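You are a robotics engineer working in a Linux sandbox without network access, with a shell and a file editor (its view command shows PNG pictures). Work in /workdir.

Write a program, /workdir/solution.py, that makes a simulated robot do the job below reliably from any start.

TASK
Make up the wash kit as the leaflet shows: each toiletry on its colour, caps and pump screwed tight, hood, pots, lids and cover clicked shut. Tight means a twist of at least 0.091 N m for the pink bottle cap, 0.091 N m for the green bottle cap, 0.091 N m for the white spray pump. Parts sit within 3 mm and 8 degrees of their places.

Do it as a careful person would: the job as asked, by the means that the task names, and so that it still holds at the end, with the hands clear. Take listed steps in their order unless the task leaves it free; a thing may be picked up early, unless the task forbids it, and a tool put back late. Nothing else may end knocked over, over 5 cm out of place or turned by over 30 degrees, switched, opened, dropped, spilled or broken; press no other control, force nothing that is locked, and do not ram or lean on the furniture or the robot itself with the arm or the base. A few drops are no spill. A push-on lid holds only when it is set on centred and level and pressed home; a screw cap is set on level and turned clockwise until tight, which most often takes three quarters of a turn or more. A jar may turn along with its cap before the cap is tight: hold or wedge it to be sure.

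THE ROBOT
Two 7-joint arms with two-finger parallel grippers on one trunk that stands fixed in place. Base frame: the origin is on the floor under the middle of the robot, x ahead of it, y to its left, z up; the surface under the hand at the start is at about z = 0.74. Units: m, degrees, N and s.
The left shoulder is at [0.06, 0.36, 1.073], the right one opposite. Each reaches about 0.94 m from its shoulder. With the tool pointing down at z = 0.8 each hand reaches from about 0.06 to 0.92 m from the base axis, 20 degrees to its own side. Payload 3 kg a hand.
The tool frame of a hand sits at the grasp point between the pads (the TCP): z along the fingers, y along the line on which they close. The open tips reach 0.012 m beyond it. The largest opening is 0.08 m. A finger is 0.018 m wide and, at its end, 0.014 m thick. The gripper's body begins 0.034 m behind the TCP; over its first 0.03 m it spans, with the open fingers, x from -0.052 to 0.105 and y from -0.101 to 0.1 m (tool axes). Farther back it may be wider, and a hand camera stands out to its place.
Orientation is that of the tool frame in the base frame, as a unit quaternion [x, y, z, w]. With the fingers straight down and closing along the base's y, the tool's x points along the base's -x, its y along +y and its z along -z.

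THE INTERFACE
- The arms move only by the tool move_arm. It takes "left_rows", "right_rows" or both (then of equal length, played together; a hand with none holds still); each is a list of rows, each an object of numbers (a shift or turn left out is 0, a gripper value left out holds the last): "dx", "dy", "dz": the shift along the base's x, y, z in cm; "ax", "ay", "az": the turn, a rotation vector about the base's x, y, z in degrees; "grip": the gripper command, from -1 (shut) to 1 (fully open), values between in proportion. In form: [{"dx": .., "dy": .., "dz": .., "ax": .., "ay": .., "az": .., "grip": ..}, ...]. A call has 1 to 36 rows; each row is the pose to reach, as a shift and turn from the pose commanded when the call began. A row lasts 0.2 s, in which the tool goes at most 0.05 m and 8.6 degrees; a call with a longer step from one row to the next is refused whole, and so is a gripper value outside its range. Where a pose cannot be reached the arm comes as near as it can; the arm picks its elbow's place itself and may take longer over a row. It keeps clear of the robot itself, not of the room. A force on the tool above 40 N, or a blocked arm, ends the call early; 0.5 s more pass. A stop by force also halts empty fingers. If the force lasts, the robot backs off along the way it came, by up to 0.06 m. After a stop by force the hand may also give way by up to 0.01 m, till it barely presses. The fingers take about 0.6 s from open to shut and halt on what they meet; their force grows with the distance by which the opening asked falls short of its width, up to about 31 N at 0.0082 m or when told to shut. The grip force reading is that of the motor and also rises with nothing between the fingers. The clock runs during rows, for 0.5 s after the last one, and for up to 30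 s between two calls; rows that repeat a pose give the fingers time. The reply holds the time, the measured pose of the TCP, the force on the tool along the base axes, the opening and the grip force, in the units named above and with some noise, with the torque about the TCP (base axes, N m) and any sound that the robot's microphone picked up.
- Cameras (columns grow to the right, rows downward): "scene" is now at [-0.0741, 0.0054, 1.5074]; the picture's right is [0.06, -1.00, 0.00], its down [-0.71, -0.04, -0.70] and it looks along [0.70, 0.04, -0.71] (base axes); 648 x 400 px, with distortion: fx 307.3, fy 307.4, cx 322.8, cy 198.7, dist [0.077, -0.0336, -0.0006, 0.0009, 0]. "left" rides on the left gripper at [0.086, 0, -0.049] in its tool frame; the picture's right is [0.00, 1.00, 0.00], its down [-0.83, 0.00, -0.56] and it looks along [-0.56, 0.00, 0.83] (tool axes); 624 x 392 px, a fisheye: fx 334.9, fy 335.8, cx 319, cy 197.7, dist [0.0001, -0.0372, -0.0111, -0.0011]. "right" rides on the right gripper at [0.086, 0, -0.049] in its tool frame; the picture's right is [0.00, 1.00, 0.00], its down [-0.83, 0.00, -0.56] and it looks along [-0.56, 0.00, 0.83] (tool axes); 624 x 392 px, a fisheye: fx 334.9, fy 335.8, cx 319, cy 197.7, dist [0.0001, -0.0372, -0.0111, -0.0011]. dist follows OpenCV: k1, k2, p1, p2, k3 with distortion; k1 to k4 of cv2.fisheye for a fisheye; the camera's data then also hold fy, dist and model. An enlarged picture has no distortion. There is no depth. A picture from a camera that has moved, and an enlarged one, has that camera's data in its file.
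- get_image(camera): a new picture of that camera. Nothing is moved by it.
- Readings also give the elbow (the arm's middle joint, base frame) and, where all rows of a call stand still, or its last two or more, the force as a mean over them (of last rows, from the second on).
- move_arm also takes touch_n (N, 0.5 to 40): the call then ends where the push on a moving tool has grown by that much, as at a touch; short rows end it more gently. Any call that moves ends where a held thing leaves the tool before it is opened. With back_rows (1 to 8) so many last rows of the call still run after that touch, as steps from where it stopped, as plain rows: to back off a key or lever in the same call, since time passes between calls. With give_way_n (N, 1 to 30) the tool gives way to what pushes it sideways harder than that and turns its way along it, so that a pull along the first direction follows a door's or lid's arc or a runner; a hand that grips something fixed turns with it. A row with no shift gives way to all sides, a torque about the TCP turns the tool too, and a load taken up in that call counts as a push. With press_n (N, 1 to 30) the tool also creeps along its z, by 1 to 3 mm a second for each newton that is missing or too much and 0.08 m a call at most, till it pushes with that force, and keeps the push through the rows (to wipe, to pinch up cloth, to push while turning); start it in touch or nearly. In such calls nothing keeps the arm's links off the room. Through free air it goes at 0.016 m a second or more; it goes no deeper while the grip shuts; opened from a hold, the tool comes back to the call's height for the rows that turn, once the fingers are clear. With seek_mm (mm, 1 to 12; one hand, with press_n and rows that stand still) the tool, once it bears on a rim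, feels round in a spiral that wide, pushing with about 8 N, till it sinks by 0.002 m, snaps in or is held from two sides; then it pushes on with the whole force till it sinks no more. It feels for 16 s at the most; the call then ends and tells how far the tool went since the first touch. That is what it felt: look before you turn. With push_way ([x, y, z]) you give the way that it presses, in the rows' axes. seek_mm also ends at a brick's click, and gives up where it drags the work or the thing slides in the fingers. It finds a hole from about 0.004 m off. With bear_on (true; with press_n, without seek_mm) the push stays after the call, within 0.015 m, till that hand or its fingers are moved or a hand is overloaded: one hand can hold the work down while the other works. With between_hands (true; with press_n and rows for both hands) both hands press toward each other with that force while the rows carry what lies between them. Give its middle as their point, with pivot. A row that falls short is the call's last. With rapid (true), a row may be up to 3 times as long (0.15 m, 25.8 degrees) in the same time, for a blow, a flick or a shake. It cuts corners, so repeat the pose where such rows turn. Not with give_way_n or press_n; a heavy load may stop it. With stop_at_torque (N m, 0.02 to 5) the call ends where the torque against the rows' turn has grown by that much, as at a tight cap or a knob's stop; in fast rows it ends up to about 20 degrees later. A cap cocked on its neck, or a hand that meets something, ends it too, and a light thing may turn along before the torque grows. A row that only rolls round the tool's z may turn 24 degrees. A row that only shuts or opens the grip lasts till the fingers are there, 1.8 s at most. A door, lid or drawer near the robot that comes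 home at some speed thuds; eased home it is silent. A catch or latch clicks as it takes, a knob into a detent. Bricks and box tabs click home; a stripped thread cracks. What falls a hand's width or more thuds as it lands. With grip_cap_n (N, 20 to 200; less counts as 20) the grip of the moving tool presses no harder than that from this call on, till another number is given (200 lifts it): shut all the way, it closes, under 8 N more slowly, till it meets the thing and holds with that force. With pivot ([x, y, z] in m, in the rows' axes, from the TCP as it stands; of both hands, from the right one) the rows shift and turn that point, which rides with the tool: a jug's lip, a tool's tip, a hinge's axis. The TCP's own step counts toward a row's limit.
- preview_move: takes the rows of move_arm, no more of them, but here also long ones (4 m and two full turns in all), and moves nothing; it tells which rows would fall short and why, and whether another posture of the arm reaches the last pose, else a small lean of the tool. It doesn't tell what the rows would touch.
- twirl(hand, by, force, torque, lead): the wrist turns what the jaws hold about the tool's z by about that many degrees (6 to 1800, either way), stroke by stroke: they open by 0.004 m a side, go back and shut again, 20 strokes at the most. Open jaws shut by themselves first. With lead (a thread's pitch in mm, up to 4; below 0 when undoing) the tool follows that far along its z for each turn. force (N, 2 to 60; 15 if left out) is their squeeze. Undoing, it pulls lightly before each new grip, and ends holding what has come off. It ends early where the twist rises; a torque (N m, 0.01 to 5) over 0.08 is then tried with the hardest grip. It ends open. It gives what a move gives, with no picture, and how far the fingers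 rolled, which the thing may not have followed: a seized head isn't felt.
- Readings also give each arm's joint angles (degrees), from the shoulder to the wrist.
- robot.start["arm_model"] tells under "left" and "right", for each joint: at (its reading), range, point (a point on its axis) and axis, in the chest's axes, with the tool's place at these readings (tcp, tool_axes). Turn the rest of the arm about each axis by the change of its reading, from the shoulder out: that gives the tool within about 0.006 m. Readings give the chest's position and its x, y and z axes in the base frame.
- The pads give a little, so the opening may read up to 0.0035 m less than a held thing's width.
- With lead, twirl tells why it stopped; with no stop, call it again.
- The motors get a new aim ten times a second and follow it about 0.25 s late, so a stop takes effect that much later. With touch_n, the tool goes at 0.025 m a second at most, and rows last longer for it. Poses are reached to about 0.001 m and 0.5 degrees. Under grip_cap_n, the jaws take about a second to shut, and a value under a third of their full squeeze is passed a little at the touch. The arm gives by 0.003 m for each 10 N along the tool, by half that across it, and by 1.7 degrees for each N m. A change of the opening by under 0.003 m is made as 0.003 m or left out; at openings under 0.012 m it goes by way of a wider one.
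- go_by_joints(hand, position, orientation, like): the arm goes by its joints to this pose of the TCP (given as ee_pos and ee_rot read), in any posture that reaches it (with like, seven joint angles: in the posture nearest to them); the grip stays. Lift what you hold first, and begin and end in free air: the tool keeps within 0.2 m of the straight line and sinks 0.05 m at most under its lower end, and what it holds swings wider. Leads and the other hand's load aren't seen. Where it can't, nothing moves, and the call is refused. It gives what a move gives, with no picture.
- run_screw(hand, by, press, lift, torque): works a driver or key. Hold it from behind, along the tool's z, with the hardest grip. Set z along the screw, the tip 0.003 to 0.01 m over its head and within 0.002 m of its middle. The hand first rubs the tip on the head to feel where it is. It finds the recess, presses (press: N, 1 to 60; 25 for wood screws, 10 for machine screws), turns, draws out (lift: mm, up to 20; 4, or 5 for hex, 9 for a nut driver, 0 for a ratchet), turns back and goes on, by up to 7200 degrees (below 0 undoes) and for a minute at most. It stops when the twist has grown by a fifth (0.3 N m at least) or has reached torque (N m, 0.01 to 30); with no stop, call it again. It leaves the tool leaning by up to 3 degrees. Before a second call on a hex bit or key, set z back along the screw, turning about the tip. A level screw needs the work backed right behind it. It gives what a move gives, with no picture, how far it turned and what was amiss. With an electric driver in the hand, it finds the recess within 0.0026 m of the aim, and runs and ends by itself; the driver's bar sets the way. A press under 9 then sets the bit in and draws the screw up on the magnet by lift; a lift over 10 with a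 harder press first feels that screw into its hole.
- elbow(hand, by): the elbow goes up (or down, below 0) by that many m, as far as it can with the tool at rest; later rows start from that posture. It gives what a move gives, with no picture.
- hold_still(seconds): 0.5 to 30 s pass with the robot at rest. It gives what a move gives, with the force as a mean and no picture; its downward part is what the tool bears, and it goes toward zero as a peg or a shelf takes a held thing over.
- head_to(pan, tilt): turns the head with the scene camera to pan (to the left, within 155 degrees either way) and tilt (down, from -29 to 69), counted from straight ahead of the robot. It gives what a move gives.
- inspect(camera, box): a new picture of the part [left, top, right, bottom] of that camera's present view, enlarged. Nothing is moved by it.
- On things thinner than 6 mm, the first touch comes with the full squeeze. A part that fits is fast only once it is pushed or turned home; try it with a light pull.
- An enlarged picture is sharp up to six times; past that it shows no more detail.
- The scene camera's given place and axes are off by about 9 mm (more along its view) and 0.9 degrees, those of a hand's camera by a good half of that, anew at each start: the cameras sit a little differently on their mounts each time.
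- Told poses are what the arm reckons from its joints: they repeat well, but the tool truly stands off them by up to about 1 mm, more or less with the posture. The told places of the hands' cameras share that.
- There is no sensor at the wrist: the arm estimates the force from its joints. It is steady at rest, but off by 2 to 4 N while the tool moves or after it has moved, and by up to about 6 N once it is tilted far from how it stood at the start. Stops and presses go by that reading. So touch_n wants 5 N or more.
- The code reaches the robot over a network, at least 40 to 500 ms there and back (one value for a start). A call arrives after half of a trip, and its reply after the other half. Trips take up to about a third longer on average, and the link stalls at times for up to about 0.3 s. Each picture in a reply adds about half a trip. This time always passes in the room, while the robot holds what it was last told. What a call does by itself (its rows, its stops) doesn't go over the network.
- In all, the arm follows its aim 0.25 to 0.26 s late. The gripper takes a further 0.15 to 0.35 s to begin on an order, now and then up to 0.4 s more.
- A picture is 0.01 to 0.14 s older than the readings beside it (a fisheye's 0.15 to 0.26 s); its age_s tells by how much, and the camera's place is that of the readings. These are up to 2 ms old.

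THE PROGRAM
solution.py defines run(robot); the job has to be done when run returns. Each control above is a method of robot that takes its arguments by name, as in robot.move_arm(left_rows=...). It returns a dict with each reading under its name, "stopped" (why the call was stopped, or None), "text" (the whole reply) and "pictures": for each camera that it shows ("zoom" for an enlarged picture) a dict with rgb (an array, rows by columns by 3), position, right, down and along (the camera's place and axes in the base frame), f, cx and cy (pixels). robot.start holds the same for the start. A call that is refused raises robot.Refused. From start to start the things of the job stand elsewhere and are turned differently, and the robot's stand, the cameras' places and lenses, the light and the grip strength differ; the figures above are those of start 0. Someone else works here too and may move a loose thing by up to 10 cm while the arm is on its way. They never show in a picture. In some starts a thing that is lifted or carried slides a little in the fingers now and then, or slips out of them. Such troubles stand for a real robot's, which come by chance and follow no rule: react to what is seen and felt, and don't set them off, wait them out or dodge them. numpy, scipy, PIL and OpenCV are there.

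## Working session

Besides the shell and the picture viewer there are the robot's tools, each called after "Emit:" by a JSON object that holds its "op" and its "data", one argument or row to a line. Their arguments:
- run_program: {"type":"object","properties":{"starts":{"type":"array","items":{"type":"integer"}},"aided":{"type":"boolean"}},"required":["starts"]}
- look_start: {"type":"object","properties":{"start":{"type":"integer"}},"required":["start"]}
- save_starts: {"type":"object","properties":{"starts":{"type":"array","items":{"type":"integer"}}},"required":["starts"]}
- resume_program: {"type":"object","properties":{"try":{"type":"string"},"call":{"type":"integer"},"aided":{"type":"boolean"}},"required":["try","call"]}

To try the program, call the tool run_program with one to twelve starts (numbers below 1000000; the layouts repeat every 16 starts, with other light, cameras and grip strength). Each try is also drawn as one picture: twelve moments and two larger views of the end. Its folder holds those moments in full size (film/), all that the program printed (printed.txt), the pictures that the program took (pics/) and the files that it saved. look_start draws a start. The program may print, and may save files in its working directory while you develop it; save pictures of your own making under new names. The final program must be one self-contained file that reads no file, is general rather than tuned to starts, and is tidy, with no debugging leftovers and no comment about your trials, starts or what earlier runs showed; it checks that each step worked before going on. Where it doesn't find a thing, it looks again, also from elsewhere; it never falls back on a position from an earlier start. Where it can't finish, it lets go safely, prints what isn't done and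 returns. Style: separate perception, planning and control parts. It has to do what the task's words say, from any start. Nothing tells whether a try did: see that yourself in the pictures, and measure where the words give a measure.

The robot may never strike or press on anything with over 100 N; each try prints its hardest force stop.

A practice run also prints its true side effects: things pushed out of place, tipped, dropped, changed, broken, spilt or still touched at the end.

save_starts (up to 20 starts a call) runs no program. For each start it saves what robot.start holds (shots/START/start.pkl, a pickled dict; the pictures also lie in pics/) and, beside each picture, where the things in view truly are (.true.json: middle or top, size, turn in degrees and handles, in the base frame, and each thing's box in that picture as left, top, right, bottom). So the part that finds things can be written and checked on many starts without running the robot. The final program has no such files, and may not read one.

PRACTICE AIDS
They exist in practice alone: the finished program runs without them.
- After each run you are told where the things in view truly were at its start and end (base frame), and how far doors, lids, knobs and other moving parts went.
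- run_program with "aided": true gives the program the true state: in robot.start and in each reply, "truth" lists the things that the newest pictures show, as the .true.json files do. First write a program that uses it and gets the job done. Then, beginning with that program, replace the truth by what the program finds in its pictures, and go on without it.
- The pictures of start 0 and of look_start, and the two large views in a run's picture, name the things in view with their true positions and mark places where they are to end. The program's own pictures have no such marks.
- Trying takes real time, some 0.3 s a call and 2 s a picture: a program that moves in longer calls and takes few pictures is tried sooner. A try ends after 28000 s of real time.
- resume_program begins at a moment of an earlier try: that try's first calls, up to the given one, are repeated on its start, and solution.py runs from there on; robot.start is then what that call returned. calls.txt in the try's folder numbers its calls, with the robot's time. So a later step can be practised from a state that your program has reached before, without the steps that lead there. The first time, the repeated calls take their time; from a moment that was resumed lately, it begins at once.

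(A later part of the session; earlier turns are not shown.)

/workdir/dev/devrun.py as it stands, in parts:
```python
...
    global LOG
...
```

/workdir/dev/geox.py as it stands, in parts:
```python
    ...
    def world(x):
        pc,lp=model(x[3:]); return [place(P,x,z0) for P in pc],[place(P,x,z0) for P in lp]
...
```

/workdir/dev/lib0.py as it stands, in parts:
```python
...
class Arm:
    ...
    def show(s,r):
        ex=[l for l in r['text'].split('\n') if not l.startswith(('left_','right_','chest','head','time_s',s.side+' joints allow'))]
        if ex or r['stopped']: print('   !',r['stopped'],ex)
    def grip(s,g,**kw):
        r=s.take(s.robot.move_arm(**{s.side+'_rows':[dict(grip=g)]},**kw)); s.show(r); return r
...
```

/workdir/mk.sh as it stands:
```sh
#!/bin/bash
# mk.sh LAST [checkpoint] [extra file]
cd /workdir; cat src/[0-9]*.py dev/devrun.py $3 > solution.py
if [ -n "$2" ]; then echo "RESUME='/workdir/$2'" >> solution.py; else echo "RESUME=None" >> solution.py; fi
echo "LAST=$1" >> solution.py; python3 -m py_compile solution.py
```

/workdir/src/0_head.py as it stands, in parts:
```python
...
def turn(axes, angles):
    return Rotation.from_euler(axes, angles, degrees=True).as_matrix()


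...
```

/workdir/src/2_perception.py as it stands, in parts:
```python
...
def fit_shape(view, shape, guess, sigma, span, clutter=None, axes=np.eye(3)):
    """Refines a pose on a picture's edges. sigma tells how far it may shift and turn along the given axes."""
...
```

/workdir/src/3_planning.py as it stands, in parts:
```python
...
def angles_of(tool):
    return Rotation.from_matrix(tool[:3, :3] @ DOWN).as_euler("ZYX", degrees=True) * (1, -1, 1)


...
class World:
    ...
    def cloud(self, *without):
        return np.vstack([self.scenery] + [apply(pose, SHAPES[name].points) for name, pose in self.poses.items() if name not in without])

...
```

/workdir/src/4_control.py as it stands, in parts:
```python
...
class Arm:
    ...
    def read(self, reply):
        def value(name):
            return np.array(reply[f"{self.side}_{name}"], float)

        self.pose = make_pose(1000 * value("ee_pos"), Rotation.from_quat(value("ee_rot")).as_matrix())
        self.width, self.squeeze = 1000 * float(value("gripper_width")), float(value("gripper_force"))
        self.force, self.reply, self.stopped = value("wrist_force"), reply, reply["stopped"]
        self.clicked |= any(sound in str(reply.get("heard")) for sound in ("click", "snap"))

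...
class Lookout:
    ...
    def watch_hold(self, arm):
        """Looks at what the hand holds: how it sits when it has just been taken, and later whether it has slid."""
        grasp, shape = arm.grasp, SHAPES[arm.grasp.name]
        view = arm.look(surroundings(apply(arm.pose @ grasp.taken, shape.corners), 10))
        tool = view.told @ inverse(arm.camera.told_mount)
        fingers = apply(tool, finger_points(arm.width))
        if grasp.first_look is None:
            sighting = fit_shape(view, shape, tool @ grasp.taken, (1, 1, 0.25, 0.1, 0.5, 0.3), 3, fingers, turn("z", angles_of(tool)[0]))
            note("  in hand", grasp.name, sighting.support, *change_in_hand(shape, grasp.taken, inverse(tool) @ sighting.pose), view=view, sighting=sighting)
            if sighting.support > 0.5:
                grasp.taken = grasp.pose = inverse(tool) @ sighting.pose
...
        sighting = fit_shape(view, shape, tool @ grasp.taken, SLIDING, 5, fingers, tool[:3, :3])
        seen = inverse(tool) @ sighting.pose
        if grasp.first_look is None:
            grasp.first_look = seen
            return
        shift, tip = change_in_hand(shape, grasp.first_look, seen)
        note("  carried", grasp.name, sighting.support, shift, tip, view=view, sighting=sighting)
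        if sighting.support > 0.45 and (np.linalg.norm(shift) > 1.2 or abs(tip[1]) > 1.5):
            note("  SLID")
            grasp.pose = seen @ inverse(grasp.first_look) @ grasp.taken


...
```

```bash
            self.crew.travel(arm, raised(tool, 70 if SHAPES[arm.grasp.name] is PUMP else 22))
            arm.settle(raised(tool, arm.aim[2, 3] - tool[2, 3]))
        arm.feel(raised(tool, -2), speed=20)
        self.let_go(arm)


EOF
python3 - <<'EOF'
p='/workdir/src/4_control.py'; s=open(p).read()
s=s.replace('''                arm.centres.append(apply(grasp.taken, apply(inverse(grasp.taken), (0, 0, 0)) * (1, 1, 1))[1] if False else grasp_centre(grasp, shape))
''','''                arm.centres.append(apply(grasp.taken, shape.middle)[1])
''')
open(p,'w').write(s)
p='/workdir/src/3_planning.py'; s=open(p).read()
s=s.replace('''def plan_look(reach, obstacles, points, heading, slant, span, screens=None):
    """A free pose, near the one asked for, from which the points can be seen past the screens."""
    target = points.mean(axis=0)
''','''def plan_look(reach, obstacles, points, heading, slant, span, screens=None, wanted=None):
    """A free pose, near the one asked for, that faces the points and sees the wanted ones past the screens."""
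    target, wanted = (points.min(axis=0) + points.max(axis=0)) / 2, points if wanted is None else wanted
''')
s=s.replace("points[::max(1, len(points) // 16)]","wanted[::max(1, len(wanted) // 16)]")
open(p,'w').write(s)
p='/workdir/src/2_perception.py'; s=open(p).read()
a=s.index('def label_yaw')
s=s[:a]+'''def label_yaw(view, pose, clutter):
    """The yaw of a bottle, from the edges of its label; None if neither shows."""
    angles = np.arange(0, 360, 2.0)
    around = np.c_[np.cos(np.radians(angles)), np.sin(np.radians(angles)), 0 * angles]
    foot = pose[:3, 3]
    points = foot + 20 * around[None] + np.arange(26, 50, 2)[:, None, None] * (0, 0, 1)
    toward = view.pose[:3, 3] - foot
    facing = around[:, :2] @ toward[:2] / np.linalg.norm(toward[:2]) > 0.4
    free = facing & ~view.hidden(points.reshape(-1, 3), clutter).reshape(points.shape[:2]) & view.holds(view.project(points))
    saturation = cv2.cvtColor(view.sample(view.project(points)), cv2.COLOR_RGB2HSV)[..., 1]
    seen = free.sum(axis=0) >= 4
    white = ramp((ramp(saturation, 0.3, 0.2) * free).sum(axis=0) / np.maximum(free.sum(axis=0), 1), 0.15, 0.45)
    if not 4 < white[seen].sum() < seen.sum() - 3:
        return None
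    errors = [abs((abs(wrap(angles - centre)) < 52) - white)[seen].sum() for centre in np.arange(360)]
    return wrap(np.argmin(gaussian_filter1d(errors, 1.5, mode="wrap")) + 90.0)


'''
open(p,'w').write(s)
EOF
cat > src/5_job.py <<'EOF'
# ======================================================================================
# The job
# ======================================================================================

ATTEMPTS = 4


class Job:
    def __init__(self, robot):
        self.world = World()
        self.crew = Crew(robot, self.world)
        self.lookout = Lookout(self.crew)
        self.handler = Handler(self.crew, self.lookout)
        self.rack_home, self.done = None, []

    def persist(self, action, *arguments):
        """Does something; after trouble it frees the hand, finds what has gone astray, and tries again."""
        for tries_left in range(ATTEMPTS)[::-1]:
            try:
                return action(*arguments)
            except Trouble as trouble:
                note("TROUBLE", trouble, arm=self.crew.busy)
                if not tries_left:
                    raise
                self.recover(trouble)

    def recover(self, trouble):
        arm = self.crew.busy
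        if arm.grasp and isinstance(trouble, Missing) and trouble.name == arm.grasp.name:
            self.world.put(trouble.name, righted(arm.pose @ arm.grasp.pose))
            self.handler.let_go(arm)
        elif arm.grasp:
            self.handler.put_back(arm)
        if isinstance(trouble, Missing):
            self.lookout.search(trouble.name)

    def set_aside(self, name, keep_free=()):
        """Moves a loose part to a free spot in easy reach."""
        world, shape = self.world, SHAPES[name]
        arm = self.crew.arm_for(world.poses[name][1, 3])
        self.lookout.measure(arm, name)
        goal = free_spots(arm.reach, shape, world.poses[name], [*world.footprints(name).values(), *keep_free])[0]
        holds = [replace(hold, drop=0, pitches=LEANS) for hold in HOLDS[shape][:1]]
        way = self.handler.choose(arm, name, goal, holds, shape.symmetry)
        self.handler.take(arm, name, way)
        goal = goal @ upright(yaw=way.spins[1])
        self.handler.carry(arm, goal, 0)
        self.handler.lower(arm, goal, 0)
        self.handler.let_go(arm)
        world.put(name, goal)

    def arrange(self):
        """Brings the case, and the long divider on its rack, within easy reach."""
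        world, left = self.world, self.crew.left
        self.rack_home = world.poses["rack"]
        drawn = rack_goal(left.reach, self.rack_home)
        prints = world.footprints("case")
        loose = {name: p for name, p in prints.items() if name in FITTINGS and name not in world.bases and name != "cover"}
        fixed = [prints["cover"], prints["stand"], prints["rack"]]
        goal = case_goal([arm.reach for arm in self.crew.arms], world.poses["case"], fixed, loose.values(), footprint(RACK, drawn))
        sweeps = [footprint(CASE, world.poses["case"], goal), footprint(RACK, self.rack_home, drawn)]
        note("arrange: case", world.poses["case"], "->", goal, "rack pull", offset(drawn, self.rack_home))
        for name, print_ in loose.items():
            if min(floor_gap(print_, sweep) for sweep in sweeps) < 8:
                self.persist(self.set_aside, name, sweeps)
        if goal is not world.poses["case"]:
            self.persist(self.move_case, goal)
        self.persist(self.move_rack, drawn)

    def move_case(self, goal):
        arm = self.crew.use(self.crew.left)
        self.lookout.measure(arm, "case")
        self.handler.drag(arm, "case", goal, WALL_HOLDS)
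        self.world.put("case", goal)

    def move_rack(self, goal):
        """Draws the rack along by the divider that is nearest."""
        world = self.world
        if offset(goal, world.poses["rack"]) > 1:
            arm = self.crew.use(self.crew.left)
            nearest = min(world.riders("rack"), key=lambda name: apply(inverse(goal), world.poses[name][:3, 3])[1])
            self.lookout.measure(arm, nearest)
            end = goal @ inverse(world.poses["rack"]) @ world.poses[nearest]
            self.handler.drag(arm, nearest, end, RACK_HOLDS, world.riders("rack"))
            world.put("rack", goal)

    def pick_arm(self, name):
        """The arm that takes a part to its seat most easily."""
        def effort(arm):
            ways = self.handler.transfers(arm, name, self.world.seat(name), HOLDS[SHAPES[name]], SHAPES[name].symmetry)
            return ways[0][0] + (arm is not self.crew.busy) if ways else np.inf

        return self.crew.use(min(self.crew.arms, key=effort))

    def mount(self, name):
        """Takes a part to its seat and fastens it there."""
        world, handler, fitting, shape = self.world, self.handler, FITTINGS[name], SHAPES[name]
        arm = self.pick_arm(name)
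        self.lookout.measure(arm, fitting.base)
        view = self.lookout.measure(arm, name)
        if "bottle" in name:
            self.lookout.read_label(arm, name, view)
        way = handler.choose(arm, name, world.seat(name), HOLDS[shape], shape.symmetry)
        handler.take(arm, name, way)
        handler.carry(arm, world.seat(name) @ upright(yaw=way.spins[1]), fitting.entry)
        self.lookout.glance(arm, fitting.base, world.seat(name)[:3, 3] if fitting.base == "case" else None)
        goal = world.seat(name) @ upright(yaw=way.spins[1])
        tool = handler.lower(arm, goal, fitting.entry, fitting.rest, way.hold.drop)
        if fitting.fastening == "screw":
            handler.screw(arm, goal)
        elif fitting.fastening and not way.hold.drop:
            handler.push(arm, tool, PUSHES if fitting.fastening == "click" else PUSHES[:1])
        handler.let_go(arm)
        world.poses[name], world.bases[name] = world.seat(name), fitting.base
        if fitting.fastening in ("click", "press") and not arm.clicked:
            handler.press_home(arm, name, 22 * (name == "purple pot"))
            if not arm.clicked:
                note("NO CLICK", name)

    def true_up(self, name):
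        """Looks whether a part is on its place, and moves it there with its stack if it is not."""
        world, arm, handle = self.world, self.crew.busy, FITTINGS[name].handle
        foot = world.foot(name)
        for tries_left in range(3)[::-1]:
            view = self.lookout.measure(arm, name, "case")
            if "bottle" in foot and handle:
                self.lookout.read_label(arm, foot, view)
            pose, symmetry = world.poses[foot], SHAPES[foot].symmetry
            wanted = world.seat(foot) @ (ROOM_FOR_SOAP_LID if name == "purple pot" else np.eye(4))
            askew = wrap(yaw_of(pose) - yaw_of(wanted), symmetry) if symmetry else 0.0
            note("  CHECK", name, (inverse(wanted) @ pose)[:2, 3], askew)
            if not (handle and tries_left) or offset(pose, wanted) < (0.8 if name == "purple pot" else 1.3) and abs(askew) < 3.5:
                break
            goal = upright(*wanted[:2, 3], pose[2, 3], yaw_of(pose) - askew)
            self.handler.shift(arm, handle, goal @ inverse(pose) @ world.poses[handle])

    def pack(self, name):
        if not self.world.is_packed(name):
            self.mount(name)
        self.true_up(name)
        self.done.append(name)

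    def steps(self):
        packing = [(self.persist, self.pack, name) for name in FITTINGS]
        return [(self.lookout.survey,), (self.arrange,), *packing[:2], (lambda: self.persist(self.move_rack, self.rack_home),), *packing[2:]]

    def finish(self):
        arm = self.crew.busy
        if arm.grasp:
            self.handler.put_back(arm)
        self.crew.park(arm)


EOF
cat > dev/devrun.py <<'EOF'

# ---- development only
import pickle, time, traceback, os, io
np.set_printoptions(precision=2, suppress=True, linewidth=220)
TRUE = {"case": "grey wash case", "long divider": "long divider", "first short divider": "short divider", "second short divider": "short divider",
        "pink bottle": "pink travel bottle", "green bottle": "green travel bottle", "blue bottle": "blue spray bottle", "first nozzle": "white bottle nozzle",
        "second nozzle": "white bottle nozzle", "pump": "white spray pump", "pink cap": "pink bottle cap", "green cap": "green bottle cap", "hood": "blue spray hood",
        "orange pot": "orange cream pot", "soap holder": "yellow soap holder", "tube": "small black tube", "soap": "small soap cake", "purple pot": "purple cream pot"}
class Counting:
    def __init__(self, robot, n): self.r, self.n, self.start, self.Refused, self.truth, self.t, self.all = robot, n, robot.start, robot.Refused, [], 0, {}
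    def __getattr__(self, name):
        f = getattr(self.r, name)
        def call(**kw):
            self.n += 1
            r = f(**kw)
            self.t = r.get('time_s', self.t)
            if r.get('truth'):
                self.truth = r['truth']
                for t in self.truth:
                    if t['name'] in ('short divider', 'white bottle nozzle'): continue
                    c = 1000 * np.array(t['centre']); old = self.all.get(t['name'])
                    if old is not None and np.linalg.norm(c - old) > 6: log('      true move %s %s -> %s tilt %s yaw %s' % (t['name'], fmt(old), fmt(c), t.get('tilt'), t.get('yaw')))
                    self.all[t['name']] = c
            if r.get('heard'): log('      heard %s' % (r['heard'],))
            if r.get('stopped') and 'as much as was asked' not in r['stopped'] and 'torque grew' not in r['stopped']: log('      stopped #%d %s' % (self.n, r['stopped'][:150]))
            return r
        return call
ROBOT = None; LOG = None
def log(line):
    global LOG
    if ROBOT is None: return print(line)
    LOG = LOG or open('log.txt', 'w'); LOG.write(line + '\n'); LOG.flush()
def fmt(v):
    if isinstance(v, np.ndarray) and v.shape == (4, 4): return '(%.1f %.1f %.1f y%.1f)' % (*v[:3, 3], yaw_of(v))
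    if isinstance(v, (float, np.floating)): return '%.2f' % v
    if isinstance(v, np.ndarray): return '[' + ' '.join('%.1f' % x for x in v.ravel()) + ']'
    return str(v)
def note(*a, arm=None, view=None, sighting=None, name=None, pose=None):
    line = '#%d ' % (ROBOT.n if ROBOT else 0) + ' '.join(fmt(v) for v in a)
    if arm:
        line += ' | w%.1f f%s %s' % (arm.width, fmt(arm.force), 'touch' if 'as much as was asked' in str(arm.stopped) else 'twist' if 'torque grew' in str(arm.stopped) else '')
    if pose is not None and ROBOT:
        ts = [t for t in ROBOT.truth if t['name'] == TRUE.get(name)]
        if ts:
            t = min(ts, key=lambda t: np.linalg.norm(1000 * np.array(t['centre'][:2]) - pose[:2, 3]))
            line += ' ERR %s %s' % (fmt(pose[:2, 3] - 1000 * np.array(t['centre'][:2])), '%.0f' % wrap(yaw_of(pose) - t['yaw'], SHAPES[name].symmetry) if SHAPES[name].symmetry else '')
    log(line)
    if view is not None and ROBOT:
        im = view.picture['rgb'].copy()
        if sighting is not None and sighting.edges is not None:
            e = sighting.edges; m = abs(e.misfit(view, sighting.pose)) < max(.4, 1.6 / view.scale(sighting.pose[:3, 3]))
            for q, ok, s in zip(view.project(apply(sighting.pose, e.points)), m, e.strength):
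                cv2.circle(im, tuple(np.rint(q).astype(int)), 2, (0, 255, 255) if ok and s > .5 else (255, 0, 0), -1)
        cv2.putText(im, '#%d' % ROBOT.n, (5, 25), 0, .8, (255, 0, 255), 2)
        cv2.imwrite('fit%04d%s.jpg' % (ROBOT.n, 'c' if name == 'case' else ''), im[..., ::-1])
class Saver(pickle.Pickler):
    def persistent_id(self, o):
        if isinstance(o, Counting): return ('robot',)
        if isinstance(o, type) and globals().get(o.__name__) is o and o.__module__ == Job.__module__: return ('class', o.__name__)
        if isinstance(o, np.ndarray) and o.ndim == 3 and o.dtype == np.uint8: return ('picture', o.shape)
class Loader(pickle.Unpickler):
    def persistent_load(self, p):
        return ROBOT if p[0] == 'robot' else globals()[p[1]] if p[0] == 'class' else np.zeros(p[1], np.uint8)
def save(job, k):
    with open('ck%02d.pkl' % k, 'wb') as f: Saver(f).dump((job, k, ROBOT.n))
def run(robot):
    global ROBOT
    ROBOT = Counting(robot, 0)
    if RESUME: job, first, ROBOT.n = Loader(open(RESUME, 'rb')).load()
    else: job, first = Job(ROBOT), 0
    for k, (step, *arguments) in enumerate(job.steps()):
        if first <= k <= LAST:
            t = time.process_time()
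            try: step(*arguments)
            except Exception:
                log(traceback.format_exc()); print('FAILED step', k, arguments[-1:], traceback.format_exc().strip().split('\n')[-1][:150]); break
            save(job, k + 1); log('== step %d done; resume ck%02d at call %d; t %.0f cpu %.0f' % (k, k + 1, ROBOT.n, ROBOT.t, time.process_time() - t))
    if 'EXTRA' in globals(): EXTRA(job)
    elif LAST > 22:
        try: job.finish()
        except Exception: log(traceback.format_exc())
EOF
cat > dev/ck.py <<'EOF'
import sys, glob, pickle, json
sys.path.insert(0,'/workdir/dev')
src=''.join(open(f).read() for f in sorted(glob.glob('/workdir/src/[0-9]*.py')))+open('/workdir/dev/devrun.py').read()
open('/tmp/sol_dev.py','w').write(src); sys.path.insert(0,'/tmp')
from sol_dev import *
from mont import mont
from PIL import Image
def loadjob(path): return Loader(open(path,'rb')).load()[0]
def load(f):
    f=f.replace('.png','')
    p=json.load(open(f+'.json')); p={k:(np.array(v) if isinstance(v,list) else v) for k,v in p.items()}; p['rgb']=np.array(Image.open(f+'.png').convert('RGB')); return p
def draw(view,sight,im=None):
    im=view.picture['rgb'].copy() if im is None else im
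    if sight is not None and sight.edges is not None:
        e=sight.edges; m=abs(e.misfit(view,sight.pose))<max(.4,1.6/view.scale(sight.pose[:3,3]))
        for q,ok,s in zip(view.project(apply(sight.pose,e.points)),m,e.strength): cv2.circle(im,tuple(np.rint(q).astype(int)),2,(0,255,255) if ok and s>.5 else (255,0,0),-1)
    return im
EOF
./mk.sh 99; python3 -m pyflakes solution.py 2>/dev/null | head; grep -n "heard" runs/028_start1/printed.txt | head -2
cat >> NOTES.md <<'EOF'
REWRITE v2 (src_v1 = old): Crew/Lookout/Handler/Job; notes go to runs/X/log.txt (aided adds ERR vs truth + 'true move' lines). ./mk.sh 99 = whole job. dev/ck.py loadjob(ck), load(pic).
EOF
```

```text
58:#408   pressed 20 [0.5 0.1 -0.5] | w22.2 f[-0.8 -2.9 21.1] ['heard: snap']
64:#422   took orange pot error [-0.3 0.2 0.1] | w28.2 f[0.2 1.1 1.6] ['heard: crack']
```

```bash
cd /workdir; python3 - <<'EOF'
p='src/4_control.py'; s=open(p).read()
s=s.replace('''any(sound in str(reply.get("heard")) for sound in ("click", "snap"))''','''any(sound in reply["text"] for sound in ("click", "snap"))''')
s=s.replace('''            sighting = fit_shape(view, shape, tool @ grasp.taken, (1, 1, 0.25, 0.1, 0.5, 0.3), 3, fingers, turn("z", angles_of(tool)[0]))
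''','''            clutter = np.vstack([fingers, self.world.cloud(grasp.name, "cover")])
            sighting = fit_shape(view, shape, tool @ grasp.taken, (1, 1, 0.25, 0.1, 0.5, 0.3), 3, clutter, turn("z", angles_of(tool)[0]))
''')
open(p,'w').write(s)
p='dev/devrun.py'; s=open(p).read()
s=s.replace('''            if r.get('heard'): log('      heard %s' % (r['heard'],))''','''            for l in r['text'].split('\\n'):
                if l.startswith('heard'): log('      #%d %s' % (self.n, l))''')
open(p,'w').write(s)
EOF
./mk.sh 99
```

```text
(no output)
```

Emit:
{"op": "run_program", "data": {
  "starts": [1,2,3],
  "aided": true
}}

```text
start 1: the program ran to its end; ended at 776 s after 469 calls; force stops 0; side effects: none; picture: runs/034_start1/film.png
truly, at the start (base frame, m): grey wash case middle [0.697, -0.019, 0.752], turned -86.0 degrees; long divider middle [0.896, 0.296, 0.757], turned -93.0 degrees; short divider middle [0.856, 0.298, 0.757], turned -93.0 degrees; short divider middle [0.816, 0.3, 0.757], turned -93.0 degrees; pink travel bottle middle [0.802, 0.049, 0.777], turned -90.0 degrees; white bottle nozzle middle [0.677, -0.212, 0.756], turned -84.0 degrees; green travel bottle middle [0.831, 0.147, 0.777], turned -74.0 degrees; white bottle nozzle middle [0.684, -0.269, 0.756], turned -84.0 degrees; blue spray bottle middle [0.726, 0.236, 0.777], turned -83.0 degrees; orange cream pot middle [0.636, 0.144, 0.753], turned -81.0 degrees; yellow soap holder middle [0.558, 0.181, 0.748], turned -90.0 degrees; small soap cake middle [0.67, 0.232, 0.75], turned -96.0 degrees; small black tube middle [0.715, 0.45, 0.784], turned -74.0 degrees; pink bottle cap middle [0.585, -0.107, 0.752], turned -128.0 degrees; green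 bottle cap middle [0.566, -0.177, 0.752], turned -75.0 degrees; white spray pump middle [0.692, -0.347, 0.795], turned -84.0 degrees
truly, at the end (base frame, m): grey wash case middle [0.669, 0.001, 0.752], turned -89.0 degrees; long divider middle [0.669, 0.001, 0.753], turned -89.0 degrees; short divider middle [0.668, 0.028, 0.753], turned 1.0 degrees; short divider middle [0.669, -0.026, 0.753], turned 1.0 degrees; pink travel bottle middle [0.694, 0.054, 0.781], turned -79.0 degrees; white bottle nozzle middle [0.694, 0.054, 0.819], turned -68.0 degrees; green travel bottle middle [0.696, 0.003, 0.781], turned -88.0 degrees; white bottle nozzle middle [0.698, -0.278, 0.757], turned -103.0 degrees; blue spray bottle middle [0.696, -0.052, 0.781], turned -88.0 degrees; orange cream pot middle [0.636, 0.144, 0.753], turned -81.0 degrees; yellow soap holder middle [0.558, 0.181, 0.748], turned -90.0 degrees; small soap cake middle [0.67, 0.232, 0.75], turned -96.0 degrees; small black tube middle [0.715, 0.45, 0.784], turned -74.0 degrees; pink bottle cap middle [0.585, -0.107, 0.752], turned -128.0 degrees; green bottle cap middle [0.566, -0.177, 0.752], turned -75.0 degrees; white spray pump middle [0.692, -0.347, 0.795], turned -84.0 degrees
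FAILED step 10 ['second nozzle'] <run_path>.Missing: the second nozzle is not where it was

start 2: the program ran to its end; ended at 1495 s after 796 calls; force stops 0; side effects: none; picture: runs/034_start2/film.png
truly, at the start (base frame, m): grey wash case middle [0.689, 0.006, 0.752], turned -99.0 degrees; long divider middle [0.852, 0.287, 0.757], turned -94.0 degrees; short divider middle [0.812, 0.29, 0.757], turned -94.0 degrees; short divider middle [0.772, 0.293, 0.757], turned -94.0 degrees; pink travel bottle middle [0.728, 0.141, 0.777], turned -83.0 degrees; white bottle nozzle middle [0.722, -0.203, 0.756], turned -105.0 degrees; green travel bottle middle [0.676, 0.212, 0.777], turned -51.0 degrees; white bottle nozzle middle [0.707, -0.259, 0.756], turned -105.0 degrees; blue spray bottle middle [0.679, 0.327, 0.777], turned -93.0 degrees; orange cream pot middle [0.573, 0.167, 0.753], turned -96.0 degrees; yellow soap holder middle [0.573, 0.247, 0.748], turned -81.0 degrees; small soap cake middle [0.601, 0.347, 0.75], turned -92.0 degrees; small black tube middle [0.603, 0.417, 0.784], turned -91.0 degrees; pink bottle cap middle [0.553, -0.208, 0.752], turned -61.0 degrees; green bottle cap middle [0.611, -0.168, 0.752], turned -57.0 degrees; white spray pump middle [0.686, -0.335, 0.795], turned -105.0 degrees
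truly, at the end (base frame, m): grey wash case middle [0.677, 0.0, 0.752], turned -89.0 degrees; long divider middle [0.677, 0.0, 0.753], turned -89.0 degrees; short divider middle [0.676, 0.027, 0.753], turned 1.0 degrees; short divider middle [0.677, -0.027, 0.753], turned 2.0 degrees; pink travel bottle middle [0.703, 0.055, 0.781], turned -89.0 degrees; green travel bottle middle [0.704, 0.001, 0.781], turned -89.0 degrees; blue spray bottle middle [0.705, -0.054, 0.781], turned -88.0 degrees; orange cream pot middle [0.648, 0.053, 0.757], turned 86.0 degrees; yellow soap holder middle [0.649, 0.0, 0.752], turned -88.0 degrees; small soap cake middle [0.648, 0.001, 0.758], turned 1.0 degrees; small black tube middle [0.651, -0.055, 0.788], turned -89.0 degrees; pink bottle cap middle [0.703, 0.055, 0.819], turned -50.0 degrees; green bottle cap middle [0.704, 0.001, 0.819], turned -52.0 degrees; white spray pump middle [0.705, -0.054, 0.796], turned -71.0 degrees; blue spray hood middle [0.705, -0.054, 0.834], turned -75.0 degrees; purple cream pot middle [0.648, 0.053, 0.777], turned -94.0 degrees
FAILED step 19 ['purple pot'] KeyError: 'grey'

start 3: the program ran to its end; ended at 174 s after 84 calls; force stops 0; side effects: none; picture: runs/034_start3/film.png
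truly, at the start (base frame, m): grey wash case middle [0.706, -0.019, 0.752], turned -95.0 degrees; long divider middle [0.852, 0.275, 0.757], turned -85.0 degrees; short divider middle [0.812, 0.271, 0.757], turned -85.0 degrees; short divider middle [0.772, 0.267, 0.757], turned -85.0 degrees; pink travel bottle middle [0.825, 0.11, 0.777], turned -104.0 degrees; white bottle nozzle middle [0.711, -0.228, 0.756], turned -99.0 degrees; green travel bottle middle [0.702, 0.155, 0.777], turned -119.0 degrees; white bottle nozzle middle [0.702, -0.286, 0.756], turned -99.0 degrees; blue spray bottle middle [0.684, 0.319, 0.777], turned -84.0 degrees; orange cream pot middle [0.579, 0.126, 0.753], turned -107.0 degrees; yellow soap holder middle [0.693, 0.244, 0.748], turned -106.0 degrees; small soap cake middle [0.601, 0.325, 0.75], turned -108.0 degrees; small black tube middle [0.571, 0.391, 0.784], turned -86.0 degrees; pink bottle cap middle [0.704, -0.159, 0.752], turned -87.0 degrees; green bottle cap middle [0.634, -0.142, 0.752], turned -81.0 degrees; white spray pump middle [0.69, -0.363, 0.795], turned -99.0 degrees
truly, at the end (base frame, m): grey wash case middle [0.706, -0.019, 0.752], turned -95.0 degrees; long divider middle [0.852, 0.275, 0.757], turned -85.0 degrees; short divider middle [0.812, 0.271, 0.757], turned -85.0 degrees; short divider middle [0.772, 0.267, 0.757], turned -85.0 degrees; pink travel bottle middle [0.825, 0.11, 0.777], turned -104.0 degrees; white bottle nozzle middle [0.711, -0.228, 0.756], turned -99.0 degrees; green travel bottle middle [0.702, 0.155, 0.777], turned -119.0 degrees; white bottle nozzle middle [0.702, -0.286, 0.756], turned -99.0 degrees; blue spray bottle middle [0.684, 0.319, 0.777], turned -84.0 degrees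; orange cream pot middle [0.579, 0.126, 0.753], turned -107.0 degrees; yellow soap holder middle [0.693, 0.244, 0.748], turned -106.0 degrees; small soap cake middle [0.601, 0.325, 0.75], turned -108.0 degrees; small black tube middle [0.571, 0.391, 0.784], turned -86.0 degrees; pink bottle cap middle [0.704, -0.159, 0.752], turned -87.0 degrees; green bottle cap middle [0.634, -0.142, 0.752], turned -81.0 degrees; white spray pump middle [0.69, -0.363, 0.795], turned -99.0 degrees
FAILED step 0 [] <run_path>.Trouble: the cover is nowhere to be seen
```

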